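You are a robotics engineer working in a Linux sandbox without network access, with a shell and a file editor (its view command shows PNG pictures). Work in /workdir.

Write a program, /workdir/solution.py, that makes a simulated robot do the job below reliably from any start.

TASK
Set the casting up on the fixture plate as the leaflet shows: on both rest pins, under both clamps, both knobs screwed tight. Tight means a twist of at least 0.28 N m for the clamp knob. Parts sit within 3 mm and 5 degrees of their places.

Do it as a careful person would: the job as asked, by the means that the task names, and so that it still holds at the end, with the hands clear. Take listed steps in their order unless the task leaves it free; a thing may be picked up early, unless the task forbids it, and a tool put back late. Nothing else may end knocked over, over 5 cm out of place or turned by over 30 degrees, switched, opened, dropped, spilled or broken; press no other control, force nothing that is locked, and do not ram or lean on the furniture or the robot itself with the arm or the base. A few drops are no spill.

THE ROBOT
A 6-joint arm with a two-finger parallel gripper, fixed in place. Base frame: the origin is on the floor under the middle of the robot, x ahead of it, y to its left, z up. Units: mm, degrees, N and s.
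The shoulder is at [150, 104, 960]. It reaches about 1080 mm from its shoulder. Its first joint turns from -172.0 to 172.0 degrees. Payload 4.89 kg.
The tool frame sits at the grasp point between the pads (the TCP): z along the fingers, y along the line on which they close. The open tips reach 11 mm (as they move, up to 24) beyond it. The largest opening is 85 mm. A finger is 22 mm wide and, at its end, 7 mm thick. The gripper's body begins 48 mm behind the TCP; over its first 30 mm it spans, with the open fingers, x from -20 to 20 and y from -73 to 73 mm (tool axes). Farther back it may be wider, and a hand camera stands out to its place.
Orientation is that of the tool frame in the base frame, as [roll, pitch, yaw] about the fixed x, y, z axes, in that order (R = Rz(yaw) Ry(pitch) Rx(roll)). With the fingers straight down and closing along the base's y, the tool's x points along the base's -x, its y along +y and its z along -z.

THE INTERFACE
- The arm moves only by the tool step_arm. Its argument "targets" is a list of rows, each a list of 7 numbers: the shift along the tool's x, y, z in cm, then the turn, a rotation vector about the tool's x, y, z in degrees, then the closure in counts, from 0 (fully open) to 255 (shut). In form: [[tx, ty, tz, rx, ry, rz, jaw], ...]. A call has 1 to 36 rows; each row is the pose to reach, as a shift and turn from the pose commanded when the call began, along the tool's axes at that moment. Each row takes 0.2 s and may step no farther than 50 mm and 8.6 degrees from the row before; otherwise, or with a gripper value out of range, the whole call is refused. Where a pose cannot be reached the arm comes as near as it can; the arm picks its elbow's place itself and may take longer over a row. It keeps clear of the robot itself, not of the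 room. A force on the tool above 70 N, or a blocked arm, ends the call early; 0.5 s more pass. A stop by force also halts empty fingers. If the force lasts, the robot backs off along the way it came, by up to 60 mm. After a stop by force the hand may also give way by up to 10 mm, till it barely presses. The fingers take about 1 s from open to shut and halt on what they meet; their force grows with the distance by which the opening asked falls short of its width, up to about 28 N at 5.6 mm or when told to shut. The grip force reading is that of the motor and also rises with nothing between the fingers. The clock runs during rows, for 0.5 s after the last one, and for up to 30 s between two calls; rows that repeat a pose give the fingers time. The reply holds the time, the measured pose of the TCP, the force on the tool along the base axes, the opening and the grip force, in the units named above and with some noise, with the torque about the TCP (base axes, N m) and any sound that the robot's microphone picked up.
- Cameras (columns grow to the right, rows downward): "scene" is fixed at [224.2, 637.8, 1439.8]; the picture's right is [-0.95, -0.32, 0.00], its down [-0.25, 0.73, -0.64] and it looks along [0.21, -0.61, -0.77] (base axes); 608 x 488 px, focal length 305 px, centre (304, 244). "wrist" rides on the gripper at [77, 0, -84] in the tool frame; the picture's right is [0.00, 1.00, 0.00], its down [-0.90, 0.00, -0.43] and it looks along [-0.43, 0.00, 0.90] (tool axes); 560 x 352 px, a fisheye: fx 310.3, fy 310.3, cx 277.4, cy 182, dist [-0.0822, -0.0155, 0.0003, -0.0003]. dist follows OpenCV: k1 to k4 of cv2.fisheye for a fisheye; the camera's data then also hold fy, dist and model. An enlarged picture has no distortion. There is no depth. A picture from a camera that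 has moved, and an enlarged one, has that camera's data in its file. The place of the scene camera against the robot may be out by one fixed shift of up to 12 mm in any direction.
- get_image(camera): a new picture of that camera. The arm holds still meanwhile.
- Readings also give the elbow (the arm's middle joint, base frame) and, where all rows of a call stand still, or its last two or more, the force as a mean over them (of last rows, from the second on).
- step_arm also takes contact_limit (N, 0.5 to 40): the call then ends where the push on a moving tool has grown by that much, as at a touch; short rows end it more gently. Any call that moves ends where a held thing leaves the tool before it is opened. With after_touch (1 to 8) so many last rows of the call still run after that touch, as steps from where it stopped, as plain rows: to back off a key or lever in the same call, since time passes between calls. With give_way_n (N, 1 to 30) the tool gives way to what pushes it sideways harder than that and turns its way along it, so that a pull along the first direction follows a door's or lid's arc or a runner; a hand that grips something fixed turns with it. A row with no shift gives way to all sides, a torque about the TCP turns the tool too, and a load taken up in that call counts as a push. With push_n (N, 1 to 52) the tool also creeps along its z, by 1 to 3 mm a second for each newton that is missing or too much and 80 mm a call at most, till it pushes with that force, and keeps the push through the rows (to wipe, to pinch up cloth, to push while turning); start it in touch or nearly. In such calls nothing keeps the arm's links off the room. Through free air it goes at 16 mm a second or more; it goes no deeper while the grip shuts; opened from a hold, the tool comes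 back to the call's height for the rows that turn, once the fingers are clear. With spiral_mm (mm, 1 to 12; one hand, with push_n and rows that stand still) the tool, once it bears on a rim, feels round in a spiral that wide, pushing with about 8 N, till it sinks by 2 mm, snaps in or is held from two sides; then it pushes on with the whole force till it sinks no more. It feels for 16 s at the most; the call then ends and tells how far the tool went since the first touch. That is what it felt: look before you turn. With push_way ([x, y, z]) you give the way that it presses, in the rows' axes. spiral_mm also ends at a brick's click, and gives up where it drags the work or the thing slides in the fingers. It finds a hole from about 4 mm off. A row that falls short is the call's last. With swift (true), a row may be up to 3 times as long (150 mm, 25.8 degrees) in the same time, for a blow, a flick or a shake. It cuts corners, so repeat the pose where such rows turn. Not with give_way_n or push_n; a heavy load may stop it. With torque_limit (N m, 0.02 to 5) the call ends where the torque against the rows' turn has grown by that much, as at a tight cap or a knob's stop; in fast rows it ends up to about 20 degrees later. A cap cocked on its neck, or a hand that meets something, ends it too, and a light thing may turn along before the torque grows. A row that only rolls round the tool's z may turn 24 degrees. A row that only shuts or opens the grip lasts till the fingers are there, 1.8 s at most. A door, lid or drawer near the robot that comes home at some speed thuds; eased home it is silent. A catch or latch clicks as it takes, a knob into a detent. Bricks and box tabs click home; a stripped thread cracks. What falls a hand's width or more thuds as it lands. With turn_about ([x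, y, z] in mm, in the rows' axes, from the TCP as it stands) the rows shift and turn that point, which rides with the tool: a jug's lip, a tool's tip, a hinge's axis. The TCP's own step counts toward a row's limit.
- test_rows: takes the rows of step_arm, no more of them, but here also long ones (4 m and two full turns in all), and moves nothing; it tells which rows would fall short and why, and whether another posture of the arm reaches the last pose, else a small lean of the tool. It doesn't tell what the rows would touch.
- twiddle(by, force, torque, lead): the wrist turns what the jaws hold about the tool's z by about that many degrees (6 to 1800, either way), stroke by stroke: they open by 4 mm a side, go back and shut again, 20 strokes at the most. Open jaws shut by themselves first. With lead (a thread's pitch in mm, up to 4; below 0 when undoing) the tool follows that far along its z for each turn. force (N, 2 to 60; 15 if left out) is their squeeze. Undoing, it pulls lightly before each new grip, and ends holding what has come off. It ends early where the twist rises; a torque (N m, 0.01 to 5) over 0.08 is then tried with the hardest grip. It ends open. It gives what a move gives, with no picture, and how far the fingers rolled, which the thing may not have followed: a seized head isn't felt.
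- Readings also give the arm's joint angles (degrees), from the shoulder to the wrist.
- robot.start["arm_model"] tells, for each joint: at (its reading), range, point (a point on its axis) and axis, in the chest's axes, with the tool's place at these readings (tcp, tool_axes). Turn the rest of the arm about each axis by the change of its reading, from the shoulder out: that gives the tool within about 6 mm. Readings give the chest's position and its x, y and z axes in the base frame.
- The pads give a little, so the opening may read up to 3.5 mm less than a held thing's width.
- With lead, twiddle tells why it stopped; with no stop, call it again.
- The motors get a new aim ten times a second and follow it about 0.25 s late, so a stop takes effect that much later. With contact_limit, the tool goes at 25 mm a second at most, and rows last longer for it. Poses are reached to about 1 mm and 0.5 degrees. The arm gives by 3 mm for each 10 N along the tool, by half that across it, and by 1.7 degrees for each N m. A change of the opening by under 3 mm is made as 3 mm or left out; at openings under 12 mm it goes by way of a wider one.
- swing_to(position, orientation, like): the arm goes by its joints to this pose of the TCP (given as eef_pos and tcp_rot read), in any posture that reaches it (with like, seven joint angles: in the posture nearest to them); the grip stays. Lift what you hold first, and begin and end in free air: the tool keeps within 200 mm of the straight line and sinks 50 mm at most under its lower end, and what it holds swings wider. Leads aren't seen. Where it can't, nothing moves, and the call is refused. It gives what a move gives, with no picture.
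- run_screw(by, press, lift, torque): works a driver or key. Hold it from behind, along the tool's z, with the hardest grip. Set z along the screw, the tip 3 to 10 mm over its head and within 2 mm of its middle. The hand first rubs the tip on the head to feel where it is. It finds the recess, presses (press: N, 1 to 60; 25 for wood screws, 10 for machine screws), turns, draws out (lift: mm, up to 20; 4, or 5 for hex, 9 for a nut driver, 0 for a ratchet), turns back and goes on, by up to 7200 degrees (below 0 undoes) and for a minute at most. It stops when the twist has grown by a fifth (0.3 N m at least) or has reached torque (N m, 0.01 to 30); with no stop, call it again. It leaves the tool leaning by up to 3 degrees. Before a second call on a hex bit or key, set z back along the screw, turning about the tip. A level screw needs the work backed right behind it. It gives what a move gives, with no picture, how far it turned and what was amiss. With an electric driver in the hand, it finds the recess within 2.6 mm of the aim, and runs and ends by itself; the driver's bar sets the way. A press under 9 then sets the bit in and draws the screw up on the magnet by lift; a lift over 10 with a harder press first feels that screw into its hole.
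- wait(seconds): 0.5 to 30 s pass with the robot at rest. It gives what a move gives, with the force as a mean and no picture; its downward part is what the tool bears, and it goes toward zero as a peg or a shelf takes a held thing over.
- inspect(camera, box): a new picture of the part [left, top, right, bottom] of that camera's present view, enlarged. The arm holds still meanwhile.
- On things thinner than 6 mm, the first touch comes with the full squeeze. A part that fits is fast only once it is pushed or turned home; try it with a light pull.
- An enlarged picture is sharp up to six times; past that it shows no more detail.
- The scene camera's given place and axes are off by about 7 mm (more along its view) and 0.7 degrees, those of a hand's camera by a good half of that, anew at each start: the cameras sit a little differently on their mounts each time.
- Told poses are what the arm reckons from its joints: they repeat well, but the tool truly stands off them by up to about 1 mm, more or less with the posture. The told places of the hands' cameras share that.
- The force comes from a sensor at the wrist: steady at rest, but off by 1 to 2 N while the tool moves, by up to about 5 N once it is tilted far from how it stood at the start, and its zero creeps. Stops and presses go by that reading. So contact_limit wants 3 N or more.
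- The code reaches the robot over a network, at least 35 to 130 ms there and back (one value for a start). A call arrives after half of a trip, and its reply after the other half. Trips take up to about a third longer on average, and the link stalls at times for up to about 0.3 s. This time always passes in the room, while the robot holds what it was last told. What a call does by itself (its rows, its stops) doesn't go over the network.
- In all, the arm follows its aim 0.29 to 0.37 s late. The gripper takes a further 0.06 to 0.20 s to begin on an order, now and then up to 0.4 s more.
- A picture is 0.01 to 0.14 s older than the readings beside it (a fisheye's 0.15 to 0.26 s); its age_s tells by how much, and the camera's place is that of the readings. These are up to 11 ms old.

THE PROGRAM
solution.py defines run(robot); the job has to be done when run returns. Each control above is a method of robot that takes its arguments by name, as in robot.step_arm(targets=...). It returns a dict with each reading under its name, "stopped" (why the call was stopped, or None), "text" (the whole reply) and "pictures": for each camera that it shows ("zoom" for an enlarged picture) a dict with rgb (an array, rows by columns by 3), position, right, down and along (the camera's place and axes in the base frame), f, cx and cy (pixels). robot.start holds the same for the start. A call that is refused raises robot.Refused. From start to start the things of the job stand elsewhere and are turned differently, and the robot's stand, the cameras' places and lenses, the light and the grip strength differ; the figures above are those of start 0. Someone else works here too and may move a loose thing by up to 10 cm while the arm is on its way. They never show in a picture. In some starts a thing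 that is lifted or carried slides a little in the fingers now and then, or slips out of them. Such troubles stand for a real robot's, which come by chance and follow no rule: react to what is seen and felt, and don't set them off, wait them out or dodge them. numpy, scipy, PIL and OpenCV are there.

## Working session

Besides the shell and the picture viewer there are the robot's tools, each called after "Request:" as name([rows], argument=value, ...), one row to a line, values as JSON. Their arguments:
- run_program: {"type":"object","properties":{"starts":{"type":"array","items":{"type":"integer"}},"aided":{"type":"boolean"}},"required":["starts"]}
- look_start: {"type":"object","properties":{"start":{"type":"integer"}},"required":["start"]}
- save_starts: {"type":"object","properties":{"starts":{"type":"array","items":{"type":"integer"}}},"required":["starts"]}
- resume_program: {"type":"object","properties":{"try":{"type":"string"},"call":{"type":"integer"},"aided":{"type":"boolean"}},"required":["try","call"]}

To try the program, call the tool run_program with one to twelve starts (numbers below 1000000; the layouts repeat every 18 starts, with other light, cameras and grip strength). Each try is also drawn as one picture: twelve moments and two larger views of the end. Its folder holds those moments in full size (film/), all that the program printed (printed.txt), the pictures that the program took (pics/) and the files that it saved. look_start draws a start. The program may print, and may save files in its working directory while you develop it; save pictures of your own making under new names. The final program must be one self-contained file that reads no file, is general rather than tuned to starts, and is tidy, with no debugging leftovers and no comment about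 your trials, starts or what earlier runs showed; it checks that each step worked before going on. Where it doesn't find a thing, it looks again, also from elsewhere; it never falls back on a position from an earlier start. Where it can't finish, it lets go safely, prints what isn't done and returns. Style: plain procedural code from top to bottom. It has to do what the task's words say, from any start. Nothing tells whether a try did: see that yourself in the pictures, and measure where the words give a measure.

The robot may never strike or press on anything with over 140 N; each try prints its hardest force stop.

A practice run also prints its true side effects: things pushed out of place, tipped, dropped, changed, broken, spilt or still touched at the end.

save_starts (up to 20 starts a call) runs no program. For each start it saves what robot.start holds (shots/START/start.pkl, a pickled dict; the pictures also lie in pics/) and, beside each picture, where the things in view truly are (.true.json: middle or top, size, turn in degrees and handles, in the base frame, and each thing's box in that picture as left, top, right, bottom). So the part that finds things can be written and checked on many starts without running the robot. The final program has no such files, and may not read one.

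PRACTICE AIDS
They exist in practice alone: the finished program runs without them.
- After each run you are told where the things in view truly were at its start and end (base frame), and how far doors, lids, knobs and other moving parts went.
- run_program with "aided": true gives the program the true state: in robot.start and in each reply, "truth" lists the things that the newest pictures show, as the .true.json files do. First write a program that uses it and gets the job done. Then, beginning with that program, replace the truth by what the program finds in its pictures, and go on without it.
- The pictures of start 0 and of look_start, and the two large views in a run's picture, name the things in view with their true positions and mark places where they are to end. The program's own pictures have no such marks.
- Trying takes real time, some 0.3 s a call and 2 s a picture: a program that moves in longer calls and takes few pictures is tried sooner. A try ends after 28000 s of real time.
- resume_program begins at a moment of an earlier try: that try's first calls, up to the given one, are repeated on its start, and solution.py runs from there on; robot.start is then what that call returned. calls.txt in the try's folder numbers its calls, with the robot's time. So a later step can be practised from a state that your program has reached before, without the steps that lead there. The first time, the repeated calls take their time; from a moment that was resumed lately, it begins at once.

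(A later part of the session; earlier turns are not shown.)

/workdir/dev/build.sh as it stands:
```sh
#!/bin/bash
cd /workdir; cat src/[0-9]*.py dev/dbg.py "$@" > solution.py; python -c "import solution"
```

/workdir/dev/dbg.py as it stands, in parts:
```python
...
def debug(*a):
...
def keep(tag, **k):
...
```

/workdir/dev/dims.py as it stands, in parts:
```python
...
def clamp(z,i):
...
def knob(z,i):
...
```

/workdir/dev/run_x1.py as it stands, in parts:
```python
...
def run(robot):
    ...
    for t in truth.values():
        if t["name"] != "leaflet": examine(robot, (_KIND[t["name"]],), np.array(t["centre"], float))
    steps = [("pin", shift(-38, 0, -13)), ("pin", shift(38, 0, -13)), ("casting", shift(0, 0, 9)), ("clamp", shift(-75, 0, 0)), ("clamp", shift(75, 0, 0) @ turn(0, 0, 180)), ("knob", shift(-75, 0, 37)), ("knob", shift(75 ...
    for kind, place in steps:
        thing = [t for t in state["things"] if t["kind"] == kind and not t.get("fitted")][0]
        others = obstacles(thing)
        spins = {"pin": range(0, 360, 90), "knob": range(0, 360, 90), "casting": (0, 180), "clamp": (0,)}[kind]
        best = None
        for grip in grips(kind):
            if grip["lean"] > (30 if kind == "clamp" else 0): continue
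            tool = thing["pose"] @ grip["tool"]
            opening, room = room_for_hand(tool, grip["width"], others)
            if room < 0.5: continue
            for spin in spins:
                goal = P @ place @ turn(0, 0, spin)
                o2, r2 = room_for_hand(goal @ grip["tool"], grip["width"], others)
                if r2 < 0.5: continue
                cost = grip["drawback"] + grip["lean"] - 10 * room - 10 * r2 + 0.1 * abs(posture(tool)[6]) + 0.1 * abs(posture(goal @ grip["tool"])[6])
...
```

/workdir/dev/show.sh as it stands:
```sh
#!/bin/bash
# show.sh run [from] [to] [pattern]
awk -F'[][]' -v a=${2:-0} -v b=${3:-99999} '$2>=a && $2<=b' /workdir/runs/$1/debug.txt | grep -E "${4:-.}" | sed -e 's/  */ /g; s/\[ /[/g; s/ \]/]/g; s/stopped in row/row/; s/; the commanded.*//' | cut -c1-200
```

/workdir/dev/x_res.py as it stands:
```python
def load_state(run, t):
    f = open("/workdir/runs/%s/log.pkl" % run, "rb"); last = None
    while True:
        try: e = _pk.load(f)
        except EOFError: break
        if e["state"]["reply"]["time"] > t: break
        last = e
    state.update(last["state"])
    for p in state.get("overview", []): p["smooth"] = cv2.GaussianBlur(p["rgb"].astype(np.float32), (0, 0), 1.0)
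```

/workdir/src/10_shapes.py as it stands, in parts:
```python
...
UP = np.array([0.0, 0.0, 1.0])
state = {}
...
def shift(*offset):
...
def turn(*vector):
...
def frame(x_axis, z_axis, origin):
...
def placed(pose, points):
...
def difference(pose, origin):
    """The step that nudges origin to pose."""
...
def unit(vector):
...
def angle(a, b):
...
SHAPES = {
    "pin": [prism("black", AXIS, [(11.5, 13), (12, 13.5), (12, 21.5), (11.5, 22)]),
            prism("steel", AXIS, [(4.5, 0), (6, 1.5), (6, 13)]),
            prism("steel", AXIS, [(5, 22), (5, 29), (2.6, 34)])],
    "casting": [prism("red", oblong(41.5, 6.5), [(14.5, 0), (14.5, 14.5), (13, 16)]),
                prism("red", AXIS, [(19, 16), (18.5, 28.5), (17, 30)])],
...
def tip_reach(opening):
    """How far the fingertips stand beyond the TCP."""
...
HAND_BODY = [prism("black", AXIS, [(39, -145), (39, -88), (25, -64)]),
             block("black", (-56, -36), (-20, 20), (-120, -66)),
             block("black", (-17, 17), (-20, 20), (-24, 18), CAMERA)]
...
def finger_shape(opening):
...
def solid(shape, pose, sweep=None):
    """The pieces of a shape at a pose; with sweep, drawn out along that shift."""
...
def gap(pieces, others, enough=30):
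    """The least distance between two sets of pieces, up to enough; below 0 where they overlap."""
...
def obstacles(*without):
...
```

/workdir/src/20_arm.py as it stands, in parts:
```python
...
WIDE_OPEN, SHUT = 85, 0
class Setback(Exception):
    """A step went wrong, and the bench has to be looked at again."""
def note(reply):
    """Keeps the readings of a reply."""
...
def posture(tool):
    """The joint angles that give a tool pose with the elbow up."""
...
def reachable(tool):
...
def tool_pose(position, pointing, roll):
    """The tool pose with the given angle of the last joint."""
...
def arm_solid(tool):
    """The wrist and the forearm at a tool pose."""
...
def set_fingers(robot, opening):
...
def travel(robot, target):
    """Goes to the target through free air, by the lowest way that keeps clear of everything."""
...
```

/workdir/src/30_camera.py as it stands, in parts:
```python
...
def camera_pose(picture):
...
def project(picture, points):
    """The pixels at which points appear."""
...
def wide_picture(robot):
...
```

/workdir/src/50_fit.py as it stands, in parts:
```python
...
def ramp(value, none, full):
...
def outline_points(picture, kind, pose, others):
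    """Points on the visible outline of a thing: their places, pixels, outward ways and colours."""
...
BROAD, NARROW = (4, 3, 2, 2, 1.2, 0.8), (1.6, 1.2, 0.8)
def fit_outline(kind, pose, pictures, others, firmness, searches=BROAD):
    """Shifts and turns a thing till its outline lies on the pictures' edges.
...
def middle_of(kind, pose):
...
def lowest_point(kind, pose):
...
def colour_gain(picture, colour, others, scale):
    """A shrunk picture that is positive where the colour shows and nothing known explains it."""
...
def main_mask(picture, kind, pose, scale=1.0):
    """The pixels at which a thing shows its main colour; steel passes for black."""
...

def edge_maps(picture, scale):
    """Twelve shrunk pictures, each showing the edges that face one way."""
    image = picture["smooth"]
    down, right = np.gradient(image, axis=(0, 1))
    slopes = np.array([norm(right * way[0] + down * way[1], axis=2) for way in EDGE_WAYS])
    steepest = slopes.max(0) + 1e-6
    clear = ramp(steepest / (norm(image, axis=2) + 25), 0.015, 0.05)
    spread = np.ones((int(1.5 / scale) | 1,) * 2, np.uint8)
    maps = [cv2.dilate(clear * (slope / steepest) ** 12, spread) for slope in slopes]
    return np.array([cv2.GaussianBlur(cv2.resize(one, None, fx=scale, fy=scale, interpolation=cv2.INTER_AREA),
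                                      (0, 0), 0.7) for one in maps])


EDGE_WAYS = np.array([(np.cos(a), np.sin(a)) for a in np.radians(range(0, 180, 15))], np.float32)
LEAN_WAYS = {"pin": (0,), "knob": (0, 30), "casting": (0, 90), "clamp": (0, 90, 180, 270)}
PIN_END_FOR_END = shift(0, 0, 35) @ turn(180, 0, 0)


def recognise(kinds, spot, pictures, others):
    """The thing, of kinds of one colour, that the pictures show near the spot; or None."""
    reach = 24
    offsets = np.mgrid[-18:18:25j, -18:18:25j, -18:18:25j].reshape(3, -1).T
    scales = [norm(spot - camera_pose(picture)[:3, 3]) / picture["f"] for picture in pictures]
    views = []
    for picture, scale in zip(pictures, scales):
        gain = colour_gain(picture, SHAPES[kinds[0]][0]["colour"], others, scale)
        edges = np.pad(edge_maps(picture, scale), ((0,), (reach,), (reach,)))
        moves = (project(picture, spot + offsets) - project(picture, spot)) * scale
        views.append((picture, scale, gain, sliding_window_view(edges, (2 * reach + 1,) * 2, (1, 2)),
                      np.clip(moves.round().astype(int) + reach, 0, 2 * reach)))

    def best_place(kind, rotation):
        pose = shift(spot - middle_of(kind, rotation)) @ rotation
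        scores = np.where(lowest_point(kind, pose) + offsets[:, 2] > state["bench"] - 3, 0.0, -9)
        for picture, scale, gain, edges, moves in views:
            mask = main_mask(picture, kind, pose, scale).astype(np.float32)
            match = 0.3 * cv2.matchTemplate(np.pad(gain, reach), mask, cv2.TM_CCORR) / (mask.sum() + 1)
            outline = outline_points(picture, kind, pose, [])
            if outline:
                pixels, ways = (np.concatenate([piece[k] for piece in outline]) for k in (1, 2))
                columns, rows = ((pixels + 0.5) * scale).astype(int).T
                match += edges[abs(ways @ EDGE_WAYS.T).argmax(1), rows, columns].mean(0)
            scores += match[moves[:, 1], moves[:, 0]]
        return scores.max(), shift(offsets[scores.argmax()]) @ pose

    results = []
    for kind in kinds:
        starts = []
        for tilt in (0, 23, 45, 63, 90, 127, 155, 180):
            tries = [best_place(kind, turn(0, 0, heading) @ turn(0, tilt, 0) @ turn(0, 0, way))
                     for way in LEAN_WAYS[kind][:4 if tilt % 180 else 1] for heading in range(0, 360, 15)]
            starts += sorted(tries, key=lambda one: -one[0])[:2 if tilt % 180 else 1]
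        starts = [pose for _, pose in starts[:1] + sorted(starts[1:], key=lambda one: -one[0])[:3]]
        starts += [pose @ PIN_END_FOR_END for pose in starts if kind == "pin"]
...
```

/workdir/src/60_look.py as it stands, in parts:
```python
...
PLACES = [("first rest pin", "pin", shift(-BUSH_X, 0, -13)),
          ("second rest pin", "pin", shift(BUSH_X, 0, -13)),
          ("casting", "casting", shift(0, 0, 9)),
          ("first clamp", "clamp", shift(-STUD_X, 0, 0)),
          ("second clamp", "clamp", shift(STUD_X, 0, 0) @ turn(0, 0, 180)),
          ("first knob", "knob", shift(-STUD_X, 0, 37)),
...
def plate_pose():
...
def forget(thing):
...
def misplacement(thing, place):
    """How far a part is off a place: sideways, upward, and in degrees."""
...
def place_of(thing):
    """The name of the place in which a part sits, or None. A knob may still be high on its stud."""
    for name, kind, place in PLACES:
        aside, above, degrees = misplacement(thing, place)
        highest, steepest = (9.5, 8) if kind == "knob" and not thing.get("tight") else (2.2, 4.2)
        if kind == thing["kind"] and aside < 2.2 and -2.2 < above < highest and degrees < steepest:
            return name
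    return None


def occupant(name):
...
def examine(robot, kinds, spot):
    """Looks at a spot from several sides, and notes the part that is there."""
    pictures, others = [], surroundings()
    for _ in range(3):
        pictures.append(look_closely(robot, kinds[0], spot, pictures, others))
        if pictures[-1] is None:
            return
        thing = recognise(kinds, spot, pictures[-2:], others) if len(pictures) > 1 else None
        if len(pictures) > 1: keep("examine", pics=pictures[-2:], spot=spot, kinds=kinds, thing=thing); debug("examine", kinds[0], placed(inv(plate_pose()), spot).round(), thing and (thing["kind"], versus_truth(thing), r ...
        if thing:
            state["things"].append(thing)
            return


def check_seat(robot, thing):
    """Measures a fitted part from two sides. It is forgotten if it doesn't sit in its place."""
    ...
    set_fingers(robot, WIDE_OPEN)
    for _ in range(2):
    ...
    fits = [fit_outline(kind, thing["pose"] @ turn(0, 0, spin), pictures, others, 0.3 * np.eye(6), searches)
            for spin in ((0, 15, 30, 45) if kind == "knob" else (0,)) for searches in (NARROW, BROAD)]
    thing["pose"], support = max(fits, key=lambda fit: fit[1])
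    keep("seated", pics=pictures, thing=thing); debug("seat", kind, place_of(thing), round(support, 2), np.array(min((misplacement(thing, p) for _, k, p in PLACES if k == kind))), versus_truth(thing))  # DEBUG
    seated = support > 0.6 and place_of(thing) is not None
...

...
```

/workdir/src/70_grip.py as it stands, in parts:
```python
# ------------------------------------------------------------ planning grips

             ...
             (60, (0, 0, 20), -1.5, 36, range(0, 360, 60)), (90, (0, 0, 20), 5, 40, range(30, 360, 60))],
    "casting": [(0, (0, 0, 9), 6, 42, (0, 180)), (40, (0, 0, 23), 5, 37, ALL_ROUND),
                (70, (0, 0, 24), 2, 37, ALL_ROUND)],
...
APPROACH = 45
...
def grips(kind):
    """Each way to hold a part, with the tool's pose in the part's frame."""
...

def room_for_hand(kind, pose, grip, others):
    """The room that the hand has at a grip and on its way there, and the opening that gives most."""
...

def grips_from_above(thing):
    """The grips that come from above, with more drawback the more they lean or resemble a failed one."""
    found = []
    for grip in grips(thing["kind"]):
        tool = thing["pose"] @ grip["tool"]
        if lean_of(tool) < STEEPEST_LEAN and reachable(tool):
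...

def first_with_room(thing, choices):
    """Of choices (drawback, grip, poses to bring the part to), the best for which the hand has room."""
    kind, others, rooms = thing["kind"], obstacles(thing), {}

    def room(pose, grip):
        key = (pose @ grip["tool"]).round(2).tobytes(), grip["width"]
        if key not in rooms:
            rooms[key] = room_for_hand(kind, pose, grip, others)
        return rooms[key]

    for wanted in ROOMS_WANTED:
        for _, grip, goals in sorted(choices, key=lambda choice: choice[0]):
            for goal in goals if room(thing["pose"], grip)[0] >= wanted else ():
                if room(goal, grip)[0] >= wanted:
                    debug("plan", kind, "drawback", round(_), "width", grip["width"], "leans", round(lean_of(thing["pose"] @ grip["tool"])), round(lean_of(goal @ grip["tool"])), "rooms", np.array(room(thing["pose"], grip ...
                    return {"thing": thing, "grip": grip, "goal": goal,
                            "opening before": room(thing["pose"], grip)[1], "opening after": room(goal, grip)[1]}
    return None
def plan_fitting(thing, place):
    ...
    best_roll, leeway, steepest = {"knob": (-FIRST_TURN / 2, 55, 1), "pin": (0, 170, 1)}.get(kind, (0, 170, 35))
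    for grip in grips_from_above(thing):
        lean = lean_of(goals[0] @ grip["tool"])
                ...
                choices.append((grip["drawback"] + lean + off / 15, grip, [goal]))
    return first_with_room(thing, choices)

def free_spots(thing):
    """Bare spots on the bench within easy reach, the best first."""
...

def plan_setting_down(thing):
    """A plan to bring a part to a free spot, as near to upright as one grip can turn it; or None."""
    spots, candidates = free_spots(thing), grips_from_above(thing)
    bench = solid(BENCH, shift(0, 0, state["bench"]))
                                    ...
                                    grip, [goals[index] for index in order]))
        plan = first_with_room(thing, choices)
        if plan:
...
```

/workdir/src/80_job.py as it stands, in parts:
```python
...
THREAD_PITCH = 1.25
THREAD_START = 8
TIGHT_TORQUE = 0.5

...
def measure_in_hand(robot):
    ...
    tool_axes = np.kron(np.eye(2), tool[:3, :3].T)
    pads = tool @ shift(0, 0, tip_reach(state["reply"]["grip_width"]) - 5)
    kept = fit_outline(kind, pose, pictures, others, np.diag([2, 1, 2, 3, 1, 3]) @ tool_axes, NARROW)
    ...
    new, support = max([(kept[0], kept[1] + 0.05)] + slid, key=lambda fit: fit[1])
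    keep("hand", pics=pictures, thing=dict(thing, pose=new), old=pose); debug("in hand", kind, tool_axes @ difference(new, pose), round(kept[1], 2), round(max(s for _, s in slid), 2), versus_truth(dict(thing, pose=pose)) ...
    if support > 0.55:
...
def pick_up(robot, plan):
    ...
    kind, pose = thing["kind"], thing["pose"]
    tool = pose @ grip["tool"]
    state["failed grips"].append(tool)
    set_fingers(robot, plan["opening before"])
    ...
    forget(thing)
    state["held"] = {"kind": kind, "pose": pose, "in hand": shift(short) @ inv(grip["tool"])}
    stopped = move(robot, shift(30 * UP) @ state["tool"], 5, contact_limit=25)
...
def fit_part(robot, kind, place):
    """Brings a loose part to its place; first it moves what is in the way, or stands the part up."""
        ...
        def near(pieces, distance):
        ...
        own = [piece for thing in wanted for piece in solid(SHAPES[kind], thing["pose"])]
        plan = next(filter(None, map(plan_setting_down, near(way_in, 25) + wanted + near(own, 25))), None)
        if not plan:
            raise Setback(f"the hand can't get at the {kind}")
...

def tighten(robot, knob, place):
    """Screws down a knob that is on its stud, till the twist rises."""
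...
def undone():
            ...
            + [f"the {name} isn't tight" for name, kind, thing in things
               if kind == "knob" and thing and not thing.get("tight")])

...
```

```bash
cd /workdir; cat > dev/ed.py <<'E'
def sub(p,*pairs):
    p='/workdir/src/'+p;s=open(p).read()
    for a,b in pairs:
        assert s.count(a)==1,(p,s.count(a),a); s=s.replace(a,b)
    open(p,'w').write(s)
def between(p,a,b,new):
    p='/workdir/src/'+p;s=open(p).read()
    i=s.index(a);j=s.index(b,i) if b else len(s)
    open(p,'w').write(s[:i]+new+s[j:])
E
cd dev; python - <<'E'
from ed import *
between('50_fit.py','def edge_maps',None,'''EDGE_WAYS = np.array([(np.cos(a), np.sin(a)) for a in np.radians(range(0, 180, 15))], np.float32)


def edge_maps(picture, scale):
    """Shrunk pictures, each showing the edges that face one way."""
    image = picture["smooth"]
    down, right = np.gradient(image, axis=(0, 1))
    slopes = np.array([norm(right * way[0] + down * way[1], axis=2) for way in EDGE_WAYS])
    steepest = slopes.max(0) + 1e-6
    clear = ramp(steepest / (norm(image, axis=2) + 25), 0.015, 0.05)
    spread = np.ones((int(1.5 / scale) | 1,) * 2, np.uint8)
    maps = [cv2.dilate(clear * (slope / steepest) ** 12, spread) for slope in slopes]
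    return np.array([cv2.GaussianBlur(cv2.resize(one, None, fx=scale, fy=scale, interpolation=cv2.INTER_AREA),
                                      (0, 0), 0.7) for one in maps])


SEARCH_REACH = 24


def search_view(picture, kind, spot, others):
    """What a picture shows round a spot, at a millimetre to the pixel."""
    scale = norm(spot - camera_pose(picture)[:3, 3]) / picture["f"]
    edges = np.pad(edge_maps(picture, scale), ((0,), (SEARCH_REACH,), (SEARCH_REACH,)))
    return {"picture": picture, "scale": scale, "gain": colour_gain(picture, SHAPES[kind][0]["colour"], others, scale),
            "edges": sliding_window_view(edges, (2 * SEARCH_REACH + 1,) * 2, (1, 2))}


def likely_poses(kind, rotations, spot, offsets, views):
    """Each rotation at the offset from the spot where it suits the views best, with a score; the best first."""
    moves = [(project(view["picture"], spot + offsets) - project(view["picture"], spot)) * view["scale"]
             for view in views]
    moves = np.clip(np.round(moves).astype(int) + SEARCH_REACH, 0, 2 * SEARCH_REACH)
    found = []
    for rotation in rotations:
        pose = shift(spot - middle_of(kind, rotation)) @ rotation
        scores = np.where(lowest_point(kind, pose) + offsets[:, 2] > state["bench"] - 3, 0.0, -9)
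        for view, move in zip(views, moves):
            mask = main_mask(view["picture"], kind, pose, view["scale"]).astype(np.float32)
            match = 0.3 * cv2.matchTemplate(np.pad(view["gain"], SEARCH_REACH), mask, cv2.TM_CCORR) / (mask.sum() + 1)
            outline = outline_points(view["picture"], kind, pose, [])
            if outline:
                pixels, ways = (np.concatenate([piece[k] for piece in outline]) for k in (1, 2))
                columns, rows = ((pixels + 0.5) * view["scale"]).astype(int).T
                match += view["edges"][abs(ways @ EDGE_WAYS.T).argmax(1), rows, columns].mean(0)
            scores += match[move[:, 1], move[:, 0]]
        found.append((scores.max(), shift(offsets[scores.argmax()]) @ pose))
    return sorted(found, key=lambda one: -one[0])


# The sides to which each kind of part is tried tilted.
PART_SIDES = {"pin": (0,), "knob": (0, 30), "casting": (0, 90), "clamp": (0, 90, 180, 270)}
PIN_END_FOR_END = shift(0, 0, 35) @ turn(180, 0, 0)


def recognise(kinds, spot, pictures, others):
    """The part, of kinds of one colour, that the pictures show near the spot; or None."""
    offsets = np.mgrid[-18:18:25j, -18:18:25j, -18:18:25j].reshape(3, -1).T
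    views = [search_view(picture, kinds[0], spot, others) for picture in pictures]
    results = []
    for kind in kinds:
        starts = []
        for tilt in (0, 23, 45, 63, 90, 127, 155, 180):
            rotations = [turn(0, 0, heading) @ turn(0, tilt, 0) @ turn(0, 0, side)
                         for side in PART_SIDES[kind][:4 if tilt % 180 else 1] for heading in range(0, 360, 15)]
            starts += likely_poses(kind, rotations, spot, offsets, views)[:2 if tilt % 180 else 1]
        starts = [pose for _, pose in starts[:1] + sorted(starts[1:], key=lambda one: -one[0])[:3]]
        starts += [pose @ PIN_END_FOR_END for pose in starts if kind == "pin"]
        for start in starts:
            pose, support = fit_outline(kind, start, pictures, others, 0.03 * np.eye(6))
            gains = np.concatenate([view["gain"][main_mask(view["picture"], kind, pose, view["scale"]) > 0]
                                    for view in views])
            if state.get("verbose"): print(kind, round(angle(start[:3, 2], UP)), round(angle(pose[:3, 2], UP)), round(support, 2), round(gains.mean(), 2), round(lowest_point(kind, pose) - state["bench"], 1), middle_of(kind, start) - spot)  # DEBUG
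            if support > 0.6 and gains.sum() > 0.1 * len(gains) and lowest_point(kind, pose) > state["bench"] - 3:
                results.append((support * gains.sum() ** 0.5, {"kind": kind, "pose": pose}))
                results[-1][1]["support"] = round(float(support), 2)  # DEBUG
    return max(results, key=lambda result: result[0])[1] if results else None


''')
s=open('/workdir/src/60_look.py').read().replace('LEAN_WAYS','PART_SIDES').replace('round(float(max(state["results"], key=lambda r: r[0])[1]), 2)','thing["support"]');open('/workdir/src/60_look.py','w').write(s)
between('80_job.py','    pads = tool @','    keep("hand"','''    spot, offsets = middle_of(kind, pose), np.mgrid[-15:16, 0:1, -5:21].reshape(3, -1).T @ tool[:3, :3].T
    swung = [turn(swing * tool[:3, 1]) @ pose for swing in range(-50, 51, 5)]
    starts = likely_poses(kind, swung, spot, offsets, [search_view(pictures[0], kind, spot, others)])
    starts = [shift(slide * tool[:3, 2]) @ pose for slide in (0, 4, 8)] + [start for _, start in starts[:4]]
    kept = fit_outline(kind, pose, pictures, others, np.diag([2, 1, 2, 3, 1, 3]) @ tool_axes, NARROW)
    slid = [fit_outline(kind, start, pictures, others, np.diag([0.6, 1, 0.3, 3, 0.15, 2]) @ tool_axes)
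            for start in starts]
    new, support = max([(kept[0], kept[1] + 0.04)] + slid, key=lambda fit: fit[1] - min(
        0.15, abs(tool_axes @ difference(fit[0], pose)) @ [0.02, 0, 0.005, 0, 0.005, 0]))
''')
between('70_grip.py','def room_for_hand','def grips_from_above','''def room_for_hand(tool, width, own, others, plays):
    """The room that the hand has at a grip and on its way there, and the opening that gives most."""
    back = -APPROACH * tool[:3, 2]
    best = -1, WIDE_OPEN
    if (reachable(tool) and reachable(shift(back) @ tool) and reachable(shift(30 * UP) @ tool)
            and gap(solid(finger_shape(width), tool), others, 0.8) >= 0.8
            and gap(solid(HAND_BODY, tool, back) + arm_solid(tool), others, 10) >= 10):
        for play in plays:
            opening = min(width + 2 * play, WIDE_OPEN)
            fingers = finger_shape(opening)
            if play > best[0] and gap(solid(fingers, tool), others, 0.8) >= 0.8:
                room = min(gap(solid(fingers, tool @ shift(0, 0, -3), back), others, play),
                           gap(solid(fingers, tool, back), own, play) + 0.3)
                best = max(best, (room, opening))
    return best


''')
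sub('70_grip.py',('''def first_with_room(thing, choices):
    """Of choices (drawback, grip, poses to bring the part to), the best for which the hand has room."""
    kind, others, rooms = thing["kind"], obstacles(thing), {}

    def room(pose, grip):
        key = (pose @ grip["tool"]).round(2).tobytes(), grip["width"]
        if key not in rooms:
            rooms[key] = room_for_hand(kind, pose, grip, others)
        return rooms[key]
''','''def first_with_room(thing, taken, choices):
    """Of choices (drawback, grip, poses to bring the part to), the best for which the hand has room.

    taken is the part's pose once the fingers have shut on it.
    """
    kind, others, rooms = thing["kind"], obstacles(thing), {}

    def room(pose, grip):
        tool, lying = pose @ grip["tool"], thing["pose"] if pose is taken else pose
        key = tool.round(2).tobytes(), grip["width"]
        if key not in rooms:
            plays = (6, 4, 2.5) if np.allclose(lying, pose) else (12, 17, 22)
            rooms[key] = room_for_hand(tool, grip["width"], solid(SHAPES[kind], lying), others, plays)
        return rooms[key]
'''),
('for goal in goals if room(thing["pose"], grip)[0]','for goal in goals if room(taken, grip)[0]'),
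('np.array(room(thing["pose"], grip))','np.array(room(taken, grip))'),
('''"goal": goal,
                            "opening before": room(thing["pose"], grip)[1]''','''"taken": taken, "goal": goal,
                            "opening before": room(taken, grip)[1]'''),
('def grips_from_above(thing):','def grips_from_above(kind, pose):'),
('''    for grip in grips(thing["kind"]):
        tool = thing["pose"] @ grip["tool"]''','''    for grip in grips(kind):
        tool = pose @ grip["tool"]'''),
('for grip in grips_from_above(thing):','for grip in grips_from_above(kind, thing["pose"]):'),
('return first_with_room(thing, choices)','return first_with_room(thing, thing["pose"], choices)'),
('''def plan_setting_down(thing):
    """A plan to bring a part to a free spot, as near to upright as one grip can turn it; or None."""
    spots, candidates = free_spots(thing), grips_from_above(thing)''','''def plan_setting_down(thing, skew):
    """A plan to bring a part to a free spot, as near to upright as one grip can turn it; or None.

    With a skew the hand comes askew by that angle, and the shutting fingers swivel the part.
    """
    middle = shift(middle_of(thing["kind"], thing["pose"]))
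    taken = middle @ turn(0, 0, skew) @ inv(middle) @ thing["pose"]
    spots, candidates = free_spots(thing), grips_from_above(thing["kind"], taken)'''),
('plan = first_with_room(thing, choices)','plan = first_with_room(thing, taken, choices)'),
('"casting": [(0, (0, 0, 9), 6, 42','"casting": [(0, (0, 0, 9), 7, 42'))
sub('80_job.py',('    tool = pose @ grip["tool"]\n','    tool = plan["taken"] @ grip["tool"]\n'),
('{"kind": kind, "pose": pose, "in hand"','{"kind": kind, "in hand"'),
('''        plan = next(filter(None, map(plan_setting_down, near(way_in, 25) + wanted + near(own, 25))), None)
''','''        movers = [(thing, 0) for thing in near(way_in, 25) + wanted + near(own, 25)]
        movers += [(thing, skew) for skew in (15, -15, 28, -28, 40, -40) for thing in wanted]
        plan = next(filter(None, (plan_setting_down(*mover) for mover in movers)), None)
'''))
between('80_job.py','def tighten','# ------------------------------------------------------------',
'''def turn_knob(robot, knob, place, way, torque):
    """Turns a knob that is on its stud, down (way 1) or up (-1), till something ends it; returns what."""
    height = max(0, misplacement(knob, place)[1])
    position = placed(plate_pose() @ place, [0, 0, height + 10 + tip_reach(36)])
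    on_flats = frame(unit(knob["pose"][:3, 0] * [1, 1, 0]), -UP, position)
    tool = min((on_flats @ turn(0, 0, spin) for spin in range(0, 360, 60)), key=lambda pose: abs(posture(pose)[6]))
    set_fingers(robot, 52)
    travel(robot, tool @ shift(0, 0, -APPROACH))
    for _ in range(5):
        stopped = move(robot, tool, 4, contact_limit=8) or note(
            robot.twiddle(by=900 * way, force=20, torque=torque, lead=THREAD_PITCH * way))["stopped"]
        debug("twiddle", torque, state["reply"].get("fingers rolled"), difference(state["tool"], tool), stopped)  # DEBUG
        sunk = min(height, state["reply"].get("fingers rolled", 0) / 360 * THREAD_PITCH)
        height -= sunk
        knob["pose"] = shift(-sunk * UP) @ knob["pose"]
        tool = tool_pose(tool[:3, 3] - sunk * UP, -UP, posture(state["tool"])[6])
        if stopped:
            return stopped
    return "the knob turns without end"


def tighten(robot, knob, place, torque):
    """Screws a knob down till its twist reaches the torque, and looks that it bears on the clamp."""
    ending = turn_knob(robot, knob, place, 1, torque)
    move(robot, state["tool"] @ shift(0, 0, -APPROACH), 5, contact_limit=15)
    if "rose to the torque" not in ending or not check_seat(robot, knob):
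        raise Setback(f"the knob didn't screw down: {ending}")
    if misplacement(knob, place)[1] > 2.2:
        take_off(robot, knob, place)
        raise Setback("the knob jammed high on its stud")
    knob["torque"] = torque


def take_off(robot, knob, place):
    """Unscrews a knob; it is in the hand afterwards."""
    knob["torque"] = 0
    turn_knob(robot, knob, place, -1, 1.5)
    if state["reply"]["grip_width"] < 42:
        forget(knob)
        state.update(opening=SHUT, held={"kind": "knob", "in hand": inv(state["tool"]) @ knob["pose"]})


''')
sub('80_job.py',('TIGHT_TORQUE = 0.5','SNUG_TORQUE, TIGHT_TORQUE = 0.12, 0.46'),('thing and not thing.get("tight")])','thing and thing.get("torque", 0) < TIGHT_TORQUE])'),
('''    for name, kind, place in PLACES:
        if not occupant(name):
            fit_part(robot, kind, place)
        if kind == "knob" and not occupant(name).get("tight"):
            tighten(robot, occupant(name), place)
''','''    for number, (name, _, place) in enumerate(PLACES[-2:]):
        if occupant(name) and not (occupant("casting") and occupant(PLACES[number - 4][0])):
            take_off(robot, occupant(name), place)
            raise Setback(f"a part under the {name} is out of its place")
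    for name, kind, place in PLACES:
        if not occupant(name):
            fit_part(robot, kind, place)
    for torque in (SNUG_TORQUE, TIGHT_TORQUE):
        for name, _, place in PLACES[-2:]:
            if occupant(name).get("torque", 0) < torque:
                tighten(robot, occupant(name), place, torque)
'''))
sub('60_look.py',('''if kind == "knob" and not thing.get("tight") else''','''if kind == "knob" else'''))
E
cat >> dbg.py <<'E'
def yaws():
    P = plate_pose(); y0 = np.degrees(np.arctan2(P[1, 0], P[0, 0]))
    ts = sorted((t for t in state.get("truth", []) if "cl" in t["name"]), key=lambda t: (t["name"], placed(inv(P), t["centre"])[0]))
    return [round(float((t["yaw"] - y0 + 90) % 180 - 90), 1) if "heel" in t["name"] else int(t["yaw"]) for t in ts]
E
sed -i 's/if k == kind))), versus_truth(thing))  # DEBUG/if k == kind))), versus_truth(thing), yaws() if kind in ("knob", "clamp") else "", round(np.degrees(np.arctan2(*thing["pose"][1::-1, 0])) % 60))  # DEBUG/' ../src/60_look.py; ./build.sh
```

```text
(no output)
```

Request:
run_program(starts=[0,2,3,6,7,10,11,14], aided=true)

```text
start 0: the program ran to its end; ended at 1151 s after 364 calls; force stops 0; side effects: none; picture: runs/013_start0/film.png
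truly, at the start (base frame, mm): bearing casting middle [321.0, 446.0, 753.0], turned 50.0 degrees; rest pin middle [413.0, 518.0, 755.0], turned 55.0 degrees; heel clamp middle [651.0, 62.0, 746.0], turned 101.0 degrees; rest pin middle [390.0, 438.0, 755.0], turned 42.0 degrees; heel clamp middle [719.0, 374.0, 746.0], turned -140.0 degrees; clamp knob middle [904.0, 224.0, 752.0], turned -121.0 degrees; clamp knob middle [749.0, 126.0, 752.0], turned -95.0 degrees
truly, at the end (base frame, mm): bearing casting middle [597.0, 315.0, 782.0], turned -42.0 degrees; rest pin middle [625.0, 290.0, 762.0], turned 120.0 degrees; heel clamp middle [539.0, 368.0, 777.0], turned 138.0 degrees; heel clamp middle [655.0, 263.0, 777.0], turned -43.0 degrees; clamp knob middle [653.0, 265.0, 809.0], turned -28.0 degrees; clamp knob middle [541.0, 366.0, 809.0], turned -5.0 degrees; leaflet middle [778.0, 533.0, 871.0], turned -41.0 degrees
Setback: the pin is no longer where it was
The casting is clamped and both knobs are tight.

start 2: the program ran to its end; ended at 1058 s after 325 calls; force stops 0; side effects: none; picture: runs/013_start2/film.png
truly, at the start (base frame, mm): bearing casting middle [457.0, 628.0, 761.0], turned -149.0 degrees; rest pin middle [478.0, 328.0, 763.0], turned 161.0 degrees; heel clamp middle [743.0, 30.0, 754.0], turned 68.0 degrees; rest pin middle [602.0, 436.0, 763.0], turned 163.0 degrees; heel clamp middle [774.0, 321.0, 754.0], turned 3.0 degrees; clamp knob middle [660.0, 117.0, 760.0], turned 1.0 degrees; clamp knob middle [921.0, 112.0, 760.0], turned 169.0 degrees
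truly, at the end (base frame, mm): bearing casting middle [659.0, 290.0, 790.0], turned 132.0 degrees; heel clamp middle [606.0, 348.0, 785.0], turned 132.0 degrees; rest pin middle [684.0, 261.0, 770.0], turned -173.0 degrees; heel clamp middle [711.0, 231.0, 785.0], turned -48.0 degrees; clamp knob middle [608.0, 345.0, 817.0], turned 117.0 degrees; clamp knob middle [709.0, 233.0, 817.0], turned -96.0 degrees; leaflet middle [876.0, 482.0, 879.0], turned -51.0 degrees
Setback: stopped in row 7: the held thing left the tool; the commanded pose is now the measured one
The casting is clamped and both knobs are tight.

start 3: the program ran to its end; ended at 862 s after 266 calls; force stops 0; side effects: none; picture: runs/013_start3/film.png
truly, at the start (base frame, mm): bearing casting middle [60.0, 608.0, 761.0], turned -128.0 degrees; rest pin middle [131.0, 869.0, 763.0], turned -116.0 degrees; heel clamp middle [395.0, 354.0, 754.0], turned 60.0 degrees; rest pin middle [451.0, 674.0, 763.0], turned -101.0 degrees; heel clamp middle [480.0, 455.0, 754.0], turned -84.0 degrees; clamp knob middle [143.0, 584.0, 760.0], turned -90.0 degrees; clamp knob middle [328.0, 709.0, 760.0], turned -141.0 degrees
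truly, at the end (base frame, mm): bearing casting middle [323.0, 577.0, 790.0], turned 169.0 degrees; rest pin middle [360.0, 570.0, 770.0], turned 110.0 degrees; heel clamp middle [400.0, 562.0, 785.0], turned -11.0 degrees; heel clamp middle [246.0, 591.0, 785.0], turned 169.0 degrees; clamp knob middle [249.0, 591.0, 817.0], turned -24.0 degrees; clamp knob middle [397.0, 563.0, 817.0], turned -55.0 degrees; leaflet middle [394.0, 869.0, 879.0], turned -19.0 degrees
The casting is clamped and both knobs are tight.

start 6: the program ran to its end; ended at 937 s after 285 calls; force stops 0; side effects: none; picture: runs/013_start6/film.png
truly, at the start (base frame, mm): bearing casting middle [421.0, 579.0, 752.0], turned 98.0 degrees; rest pin middle [522.0, 604.0, 754.0], turned -151.0 degrees; heel clamp middle [633.0, 398.0, 754.0], turned 84.0 degrees; rest pin middle [498.0, 389.0, 754.0], turned -1.0 degrees; heel clamp middle [851.0, 35.0, 745.0], turned 46.0 degrees; clamp knob middle [874.0, 226.0, 751.0], turned 147.0 degrees; clamp knob middle [813.0, 91.0, 751.0], turned 141.0 degrees
truly, at the end (base frame, mm): bearing casting middle [631.0, 279.0, 781.0], turned -44.0 degrees; heel clamp middle [687.0, 226.0, 776.0], turned -44.0 degrees; heel clamp middle [575.0, 335.0, 776.0], turned 136.0 degrees; clamp knob middle [685.0, 228.0, 808.0], turned -157.0 degrees; clamp knob middle [577.0, 333.0, 808.0], turned -151.0 degrees; leaflet middle [831.0, 515.0, 870.0], turned -44.0 degrees
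The casting is clamped and both knobs are tight.

start 7: the program ran to its end; ended at 919 s after 275 calls; force stops 0; side effects: none; picture: runs/013_start7/film.png
truly, at the start (base frame, mm): bearing casting middle [39.0, 635.0, 747.0], turned -177.0 degrees; rest pin middle [76.0, 761.0, 749.0], turned -41.0 degrees; heel clamp middle [557.0, 481.0, 740.0], turned -2.0 degrees; rest pin middle [107.0, 485.0, 749.0], turned 23.0 degrees; heel clamp middle [574.0, 622.0, 751.0], turned -26.0 degrees; clamp knob middle [262.0, 728.0, 746.0], turned 50.0 degrees; clamp knob middle [387.0, 741.0, 746.0], turned -91.0 degrees
truly, at the end (base frame, mm): bearing casting middle [343.0, 634.0, 776.0], turned -179.0 degrees; rest pin middle [381.0, 635.0, 756.0], turned -83.0 degrees; heel clamp middle [264.0, 633.0, 771.0], turned -177.0 degrees; heel clamp middle [421.0, 635.0, 771.0], turned 1.0 degrees; clamp knob middle [418.0, 635.0, 803.0], turned -111.0 degrees; clamp knob middle [268.0, 633.0, 803.0], turned -43.0 degrees; leaflet middle [263.0, 940.0, 865.0], turned -6.0 degrees
The casting is clamped and both knobs are tight.

start 10: the program ran to its end; ended at 1120 s after 369 calls; force stops 0; side effects: none; picture: runs/013_start10/film.png
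truly, at the start (base frame, mm): bearing casting middle [28.0, 612.0, 753.0], turned 163.0 degrees; rest pin middle [260.0, 783.0, 755.0], turned -95.0 degrees; heel clamp middle [644.0, 836.0, 746.0], turned 178.0 degrees; rest pin middle [369.0, 729.0, 751.0], turned 115.0 degrees; heel clamp middle [493.0, 680.0, 755.0], turned 46.0 degrees; clamp knob middle [396.0, 790.0, 752.0], turned 3.0 degrees; clamp knob middle [496.0, 582.0, 752.0], turned 105.0 degrees
truly, at the end (base frame, mm): bearing casting middle [365.0, 652.0, 782.0], turned 3.0 degrees; heel clamp middle [442.0, 655.0, 777.0], turned 2.0 degrees; rest pin middle [402.0, 654.0, 762.0], turned 55.0 degrees; heel clamp middle [285.0, 648.0, 777.0], turned -177.0 degrees; clamp knob middle [439.0, 656.0, 809.0], turned 73.0 degrees; clamp knob middle [289.0, 649.0, 809.0], turned 117.0 degrees; leaflet middle [297.0, 946.0, 871.0], turned 1.0 degrees
Setback: stopped in row 7: the held thing left the tool; the commanded pose is now the measured one
The casting is clamped and both knobs are tight.

start 11: the program ran to its end; ended at 1138 s after 379 calls; force stops 0; side effects: none; picture: runs/013_start11/film.png
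truly, at the start (base frame, mm): bearing casting middle [275.0, 468.0, 745.0], turned 59.0 degrees; rest pin middle [535.0, 650.0, 747.0], turned 119.0 degrees; heel clamp middle [838.0, 556.0, 738.0], turned 160.0 degrees; heel clamp middle [410.0, 604.0, 746.0], turned 93.0 degrees; clamp knob middle [712.0, 557.0, 743.0], turned -49.0 degrees; clamp knob middle [603.0, 439.0, 743.0], turned 161.0 degrees
truly, at the end (base frame, mm): bearing casting middle [426.0, 562.0, 774.0], turned -13.0 degrees; rest pin middle [463.0, 554.0, 754.0], turned -142.0 degrees; heel clamp middle [502.0, 545.0, 768.0], turned -13.0 degrees; heel clamp middle [350.0, 580.0, 768.0], turned 167.0 degrees; clamp knob middle [499.0, 546.0, 800.0], turned 60.0 degrees; clamp knob middle [353.0, 580.0, 801.0], turned -118.0 degrees; leaflet middle [573.0, 826.0, 863.0], turned -11.0 degrees
Setback: the pin is no longer where it was
The casting is clamped and both knobs are tight.

start 14: the program ran to its end; ended at 965 s after 316 calls; force stops 0; side effects: none; picture: runs/013_start14/film.png
truly, at the start (base frame, mm): bearing casting middle [333.0, 530.0, 759.0], turned 115.0 degrees; rest pin middle [532.0, 391.0, 756.0], turned -36.0 degrees; heel clamp middle [825.0, 303.0, 752.0], turned 81.0 degrees; rest pin middle [487.0, 740.0, 761.0], turned 142.0 degrees; heel clamp middle [735.0, 439.0, 761.0], turned 50.0 degrees; clamp knob middle [772.0, 190.0, 758.0], turned -81.0 degrees; clamp knob middle [640.0, 534.0, 758.0], turned 82.0 degrees
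truly, at the end (base frame, mm): bearing casting middle [606.0, 448.0, 788.0], turned -41.0 degrees; rest pin middle [635.0, 423.0, 768.0], turned 74.0 degrees; heel clamp middle [547.0, 499.0, 783.0], turned 139.0 degrees; heel clamp middle [665.0, 397.0, 783.0], turned -41.0 degrees; clamp knob middle [549.0, 497.0, 815.0], turned 47.0 degrees; clamp knob middle [663.0, 399.0, 815.0], turned 90.0 degrees; leaflet middle [884.0, 589.0, 877.0], turned -35.0 degrees
The casting is clamped and both knobs are tight.
```

```bash
cd /workdir; mkdir -p keep; cat > dev/final.sh <<'E'
#!/bin/bash
cd /workdir; cat src/[0-9]*.py | grep -v '# DEBUG' > solution.py; python -c "import solution"
E
chmod +x dev/final.sh; cp -r src keep/src_013
cat > dev/sum.sh <<'E'
#!/bin/bash
# setbacks with context, and notable events
for r in /workdir/runs/$1_*; do b=$(basename $r); echo "== $b"; /workdir/dev/show.sh $b | awk '{l[NR]=$0} END{for(i=1;i<=NR;i++){k=0; if(l[i]~/SETBACK|spiral|\] push|MISCH/||l[i+1]~/SETBACK/||(l[i]~/examine/&&l[i]~/None/))k=1; if(l[i]~/in hand/){s=l[i];sub(/.*in hand [a-z]* \[/,"",s);gsub(/\]/,"",s);split(s,a," ");if(a[1]*a[1]+a[3]*a[3]>2.2||a[5]*a[5]>6||(a[7]<.7&&a[8]<.7))k=1}; if(l[i]~/\] check/){s=l[i];sub(/.*check \[/,"",s);gsub(/\]/,"",s);split(s,a," ");if(a[7]<.7||a[1]*a[1]+a[2]*a[2]>1.5)k=1}; if(l[i]~/\] seat/&&l[i]~/ 0\.[0-6][0-9]* \[/)k=1; if(k)print l[i]}}'; done
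E
chmod +x dev/sum.sh; dev/sum.sh 013; for s in 7 10 11; do dev/show.sh 013_start$s 0 9999 'seat (knob|clamp)|twiddle' | sed 's/err.*tilt//; s/the twist at the wrist//'; done
```

```text
== 013_start0
[188] check [0. 0. 0. -0. 0. 0.] 0.0 err [20.04 -45.49 3.73] tilt 0.5/127
[188] SETBACK the pin is no longer where it was
== 013_start10
[142] shut 24.1 [-0.35 -0. 0.03]
[144] SETBACK row 7: the held thing left the tool
[234] examine pin [109. 32. 17.] None
[243] examine pin [109. 32. 17.] None
[460] in hand clamp [1.04 -0.18 2.09 -0.01 1.52 0.19] 0.68 0.98 err [-1.04 -0.75 2.12] tilt 0.1/2 err [-0.5 -0.54 -0.05] tilt 1.7/2
[472] spiral [-1.74 -1.57 -0.78 0.48 0.07 -0.11] [0.2, 1.1, -2.3] row 3: it sank and bears again, or is held from two sides; 
[501] in hand clamp [-0.17 0.12 1.62 0.01 1.12 0.02] 0.71 1.0 err [-1.68 0.09 0.57] tilt 23.6/23 err [-0.36 0.51 -0.79] tilt 24.7/23
== 013_start11
[175] check [-3.74 -3.16 -0.01 0.01 -0.01 -0.22] 0.11 err [17.46 -64.28 4.49] tilt 1.0/62
[175] SETBACK the pin is no longer where it was
== 013_start14
[126] examine pin [-27. 55. 4.] None
[135] examine pin [-27. 55. 4.] None
== 013_start2
[192] shut 23.7 [-0.05 0. 0.39]
[194] SETBACK row 7: the held thing left the tool
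[414] in hand clamp [-5.13 -0.01 5.64 -0.07 -5.01 0.06] 0.4 0.91 err [-2.35 1.5 6.32] tilt 0.4/6 err [0.04 -1.14 0.37] tilt 5.3/6
[554] in hand knob [0.25 -0.09 4.87 0. 0.21 -0.04] 0.23 0.89 err [0.61 -0.41 5.25] tilt 0.3/0 err [0.76 -0.58 0.39] tilt 0.4/0
== 013_start3
== 013_start6
[133] examine pin [-89. 61. -2.] None
[140] examine pin [-89. 61. -2.] None
[299] in hand clamp [0.82 0.11 3.25 0.02 -1.14 -0.04] 0.28 0.65 err [-2.41 2.59 5.83] tilt 0.2/7 err [-1.66 1.67 2.63] tilt 1.3/7
[305] push [-0.3 1.1 5.55 0.48 0.43 -0.1] [-0.3, 1.0, -2.4] row 5: the force on
[308] in hand clamp [2.76 0.25 2.67 0.01 5.53 -0.02] 0.66 0.92 err [-1.73 2.32 2.3] tilt 0.6/6 err [-1.18 1.43 -0.7] tilt 4.9/6
== 013_start7
[298] spiral [-0.48 0.1 -0.8 -0.08 -0.65 2.16] [1.2, -2.7, 6.9] 
[317] seat clamp first clamp 0.94 [0.92 -0.5 2.1]  0.4/0 [50, -91, 2.2, -26.8] 3
[354] seat clamp second clamp 0.97 [0.21 -0.1 0.63]  0.6/0 [50, -91, 2.2, 0.2] 1
[402] seat knob first knob 0.97 [0.21 6.56 0.6]  0.6/0 [50, 131, 2.2, 0.2] 11
[458] seat knob second knob 0.94 [0.32 6.69 0.7]  0.7/0 [131, 70, 2.2, 0.2] 10
[534] twiddle 0.12 900.0 [-0.44 -0.22 -2.31 0.53 -0.61 -0.8] None
[601] twiddle 0.12 900.0 [-0.24 0.18 -1.99 0.47 -0.17 -0.27] None
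[619] twiddle 0.12 108.0 [-0.54 -0.32 -0.76 -0.21 -0.08 -98.2]  rose to the torque asked for
[633] seat knob first knob 0.93 [0.29 -0.06 0.19]  0.2/0 [-28, 70, 2.2, 0.2] 32
[711] twiddle 0.12 900.0 [-0.22 -0.62 -2.15 0.13 0.06 0.5] None
[779] twiddle 0.12 900.0 [-0.92 0.18 -2.62 0.03 -0.22 -0.76] None
[798] twiddle 0.12 124.0 [0.18 -1.02 -0.5 0.25 -0.02 -98.28]  rose to the torque asked for
[813] seat knob second knob 0.95 [0.39 -0.07 0.13]  0.1/0 [-28, -88, 2.2, 0.2] 31
[839] twiddle 0.46 8.0 [-0.34 -0.32 0.34 -0.08 0.18 -14.6]  rose to the torque asked for
[854] seat knob first knob 0.86 [0.13 -0.55 0.32]  0.3/0 [-43, -88, 2.2, 0.2] 17
[880] twiddle 0.46 13.0 [0.38 -0.52 0.94 -0.18 -0.39 -21.67]  rose to the torque asked for
[895] seat knob second knob 0.99 [0.2 -0.03 0.68]  0.7/0 [-43, -111, 2.2, 0.2] 9
[910] seat clamp first clamp 0.93 [0.74 -0.23 1.96]  0.2/0 [-43, -111, 2.2, 0.2] 3
[918] seat clamp second clamp 0.9 [0.4 -0.16 0.55]  0.6/0 [-43, -111, 2.2, 0.2] 1
[485] seat clamp first clamp 0.98 [2.05 -0.55 0.22]  0.2/0 [3, 105, 0.7, -4.3] 2
[569] seat clamp second clamp 0.97 [0.11 -0.89 1.44]  1.4/0 [3, 105, 0.7, -0.3] 2
[613] seat knob first knob 0.97 [0.46 6.83 0.12]  0.1/0 [-48, 3, 0.7, -0.3] 12
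[656] seat knob second knob 0.97 [0.57 6.85 0.1]  0.1/0 [-48, -108, 0.7, -0.3] 11
[729] twiddle 0.12 900.0 [-0.36 -0.85 -1.95 -0.98 0.22 -0.06] None
[795] twiddle 0.12 900.0 [-0.06 -0.15 -1.92 0.95 0.32 0.21] None
[822] twiddle 0.12 161.0 [-0.26 -1.05 0.3 -0.65 0.69 5.92]  rose to the torque asked for
[835] seat knob first knob 0.96 [0.57 0.2 0.27]  0.3/0 [138, -108, 0.7, -0.3] 18
[913] twiddle 0.12 900.0 [-0.43 0.38 -2.97 0.41 0.28 -0.01] None
[980] twiddle 0.12 900.0 [-0.53 -0.02 -1.34 -0.06 -0.19 0.09] None
[998] twiddle 0.12 123.0 [-0.53 0.58 -1.12 0.09 0.4 -99.61]  rose to the torque asked for
[1014] seat knob second knob 0.95 [0.7 0.05 0.18]  0.2/0 [138, 92, 0.7, -0.3] 31
[1039] twiddle 0.46 8.0 [0.34 0.15 0.48 0.04 0.09 -19.81]  rose to the torque asked for
[1052] seat knob first knob 0.96 [0.3 -0.3 0.66]  0.7/0 [117, 92, 0.7, -0.3] 57
[1079] twiddle 0.46 8.0 [-0.13 0.38 -0.47 -0.04 0.09 -16.93]  rose to the torque asked for
[1092] seat knob second knob 0.96 [0.57 -0.24 0.72]  0.7/0 [117, 73, 0.7, -0.3] 13
[1114] seat clamp first clamp 0.93 [1.83 -0.33 0.4]  0.3/0 [117, 73, 0.7, -0.3] 2
[1120] seat clamp second clamp 0.88 [0.04 -0.25 0.47]  0.5/0 [117, 73, 0.7, -0.3] 2
[497] seat clamp first clamp 0.92 [0.49 0.15 1.34]  1.3/0 [161, -49, -0.2, -7.2] 47
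[586] seat clamp second clamp 1.0 [0.17 -0. 0.66]  0.7/0 [161, -49, -0.2, -0.2] 47
[634] seat knob first knob 0.9 [0.5 7.07 0.5]  0.5/0 [57, -49, -0.2, -0.2] 57
[680] seat knob second knob 0.9 [0.38 6.67 0.32]  0.3/0 [57, -123, -0.2, -0.2] 57
[756] twiddle 0.12 900.0 [0.41 0.75 -2.56 0.14 -0.33 0.87] None
[826] twiddle 0.12 900.0 [0.31 0.65 -2.03 0.18 -0.47 0.58] None
[844] twiddle 0.12 105.0 [0.81 0.05 -0.11 0.1 0.13 -99.29]  rose to the torque asked for
[857] seat knob first knob 0.76 [0.57 0.45 0.99]  1.0/0 [-102, -123, -0.2, -0.2] 19
[936] twiddle 0.12 900.0 [-0.14 -0.7 -0.96 0.26 -0.52 0.94] None
[1005] twiddle 0.12 900.0 [0.36 -0.3 -1.74 0.74 0.25 0.71] None
[1024] twiddle 0.12 121.0 [-0.04 -0.3 -0.81 0.1 0.13 -102.8]  rose to the torque asked for
[1037] seat knob second knob 0.94 [0.29 0.53 0.93]  0.9/0 [-102, 76, -0.2, -0.2] 16
[1058] twiddle 0.46 7.0 [0.31 -0.15 0.66 -0.03 0.22 -16.48]  rose to the torque asked for
[1071] seat knob first knob 0.91 [0.64 0.19 0.99]  1.0/0 [-118, 76, -0.2, -0.2] 3
[1098] twiddle 0.46 0.0 [0.06 -0.3 0.28 -0.18 -0.13 -15.27]  rose to the torque asked for
[1111] seat knob second knob 0.83 [0.51 0.2 0.71]  0.7/0 [-118, 60, -0.2, -0.2] 59
[1129] seat clamp first clamp 0.91 [0.43 -0.24 0.67]  0.7/0 [-118, 60, -0.2, -0.2] 47
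[1138] seat clamp second clamp 0.92 [0.53 -0.3 0.36]  0.4/0 [-118, 60, -0.2, -0.2] 47
```

```bash
cd /workdir; cat > dev/run_x5.py <<'E'
def run(robot):
    load_state("013_start11", 2000)
    note(robot.wait(seconds=0.5)); wide_picture(robot)
    def hold_torque(knob, place):
        position = placed(plate_pose() @ place, [0, 0, 11 + tip_reach(36)])
        on_flats = frame(unit(knob["pose"][:3, 0] * [1, 1, 0]), -UP, position)
        tool = min((on_flats @ turn(0, 0, spin) for spin in range(0, 360, 60)), key=lambda pose: abs(posture(pose)[6]))
        set_fingers(robot, 52); travel(robot, tool @ shift(0, 0, -APPROACH)); move(robot, tool, 4, contact_limit=8)
        z0 = np.mean([note(robot.wait(seconds=0.5))["torque"][2] for _ in range(4)])
        set_fingers(robot, SHUT); T0 = state["tool"]
        for k in range(7):
            note(robot.step_arm(targets=[[0,0,0,0,0,0.5 * (k > 0),255]]))
            ts = [note(robot.wait(seconds=0.5))["torque"][2] - z0 for _ in range(10)]
            debug(k, difference(inv(T0) @ state["tool"], np.eye(4))[5].round(1), np.mean(ts).round(2), np.median(ts).round(2), np.std(ts).round(2), state["reply"]["grip_width"])
        set_fingers(robot, 52); wide_picture(robot); debug(yaws())
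    for name, _, place in PLACES[-2:]:
        hold_torque(occupant(name), place)
        if name == "first knob": move(robot, state["tool"] @ shift(0, 0, -APPROACH))
    for tq in (.6, .8, 1, 1.3, 1.6, 2, 3):
        r = note(robot.twiddle(by=200, force=20, torque=tq, lead=1.25))
        wide_picture(robot)
        debug(tq, r["fingers rolled"], r["strokes"], r["stopped"], yaws(), [l for l in r["text"].split("\n")[12:] if "rolled" not in l and "stop" not in l and "stroke" not in l])
        if tq == .8:
            move(robot, state["tool"] @ shift(0, 0, -APPROACH)); check_seat(robot, occupant(name)); hold_torque(occupant(name), place)
E
dev/build.sh dev/x_res.py dev/run_x5.py
```

```text
(no output)
```

Request:
resume_program(try="013_start11", call=378, aided=true)

```text
start 11: the program ran to its end; ended at 1577 s after 285 calls; force stops 0; side effects: none; picture: runs/014_start11/film.png
truly, at the start (base frame, mm): bearing casting middle [275.0, 468.0, 745.0], turned 59.0 degrees; rest pin middle [535.0, 650.0, 747.0], turned 119.0 degrees; heel clamp middle [838.0, 556.0, 738.0], turned 160.0 degrees; heel clamp middle [410.0, 604.0, 746.0], turned 93.0 degrees; clamp knob middle [712.0, 557.0, 743.0], turned -49.0 degrees; clamp knob middle [603.0, 439.0, 743.0], turned 161.0 degrees
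truly, at the end (base frame, mm): bearing casting middle [426.0, 562.0, 774.0], turned -13.0 degrees; rest pin middle [463.0, 554.0, 754.0], turned -142.0 degrees; heel clamp middle [502.0, 545.0, 768.0], turned -13.0 degrees; rest pin middle [389.0, 571.0, 754.0], turned 141.0 degrees; heel clamp middle [350.0, 580.0, 768.0], turned 167.0 degrees; clamp knob middle [499.0, 546.0, 800.0], turned 27.0 degrees; clamp knob middle [353.0, 580.0, 800.0], turned -119.0 degrees; leaflet middle [573.0, 826.0, 863.0], turned -11.0 degrees
```

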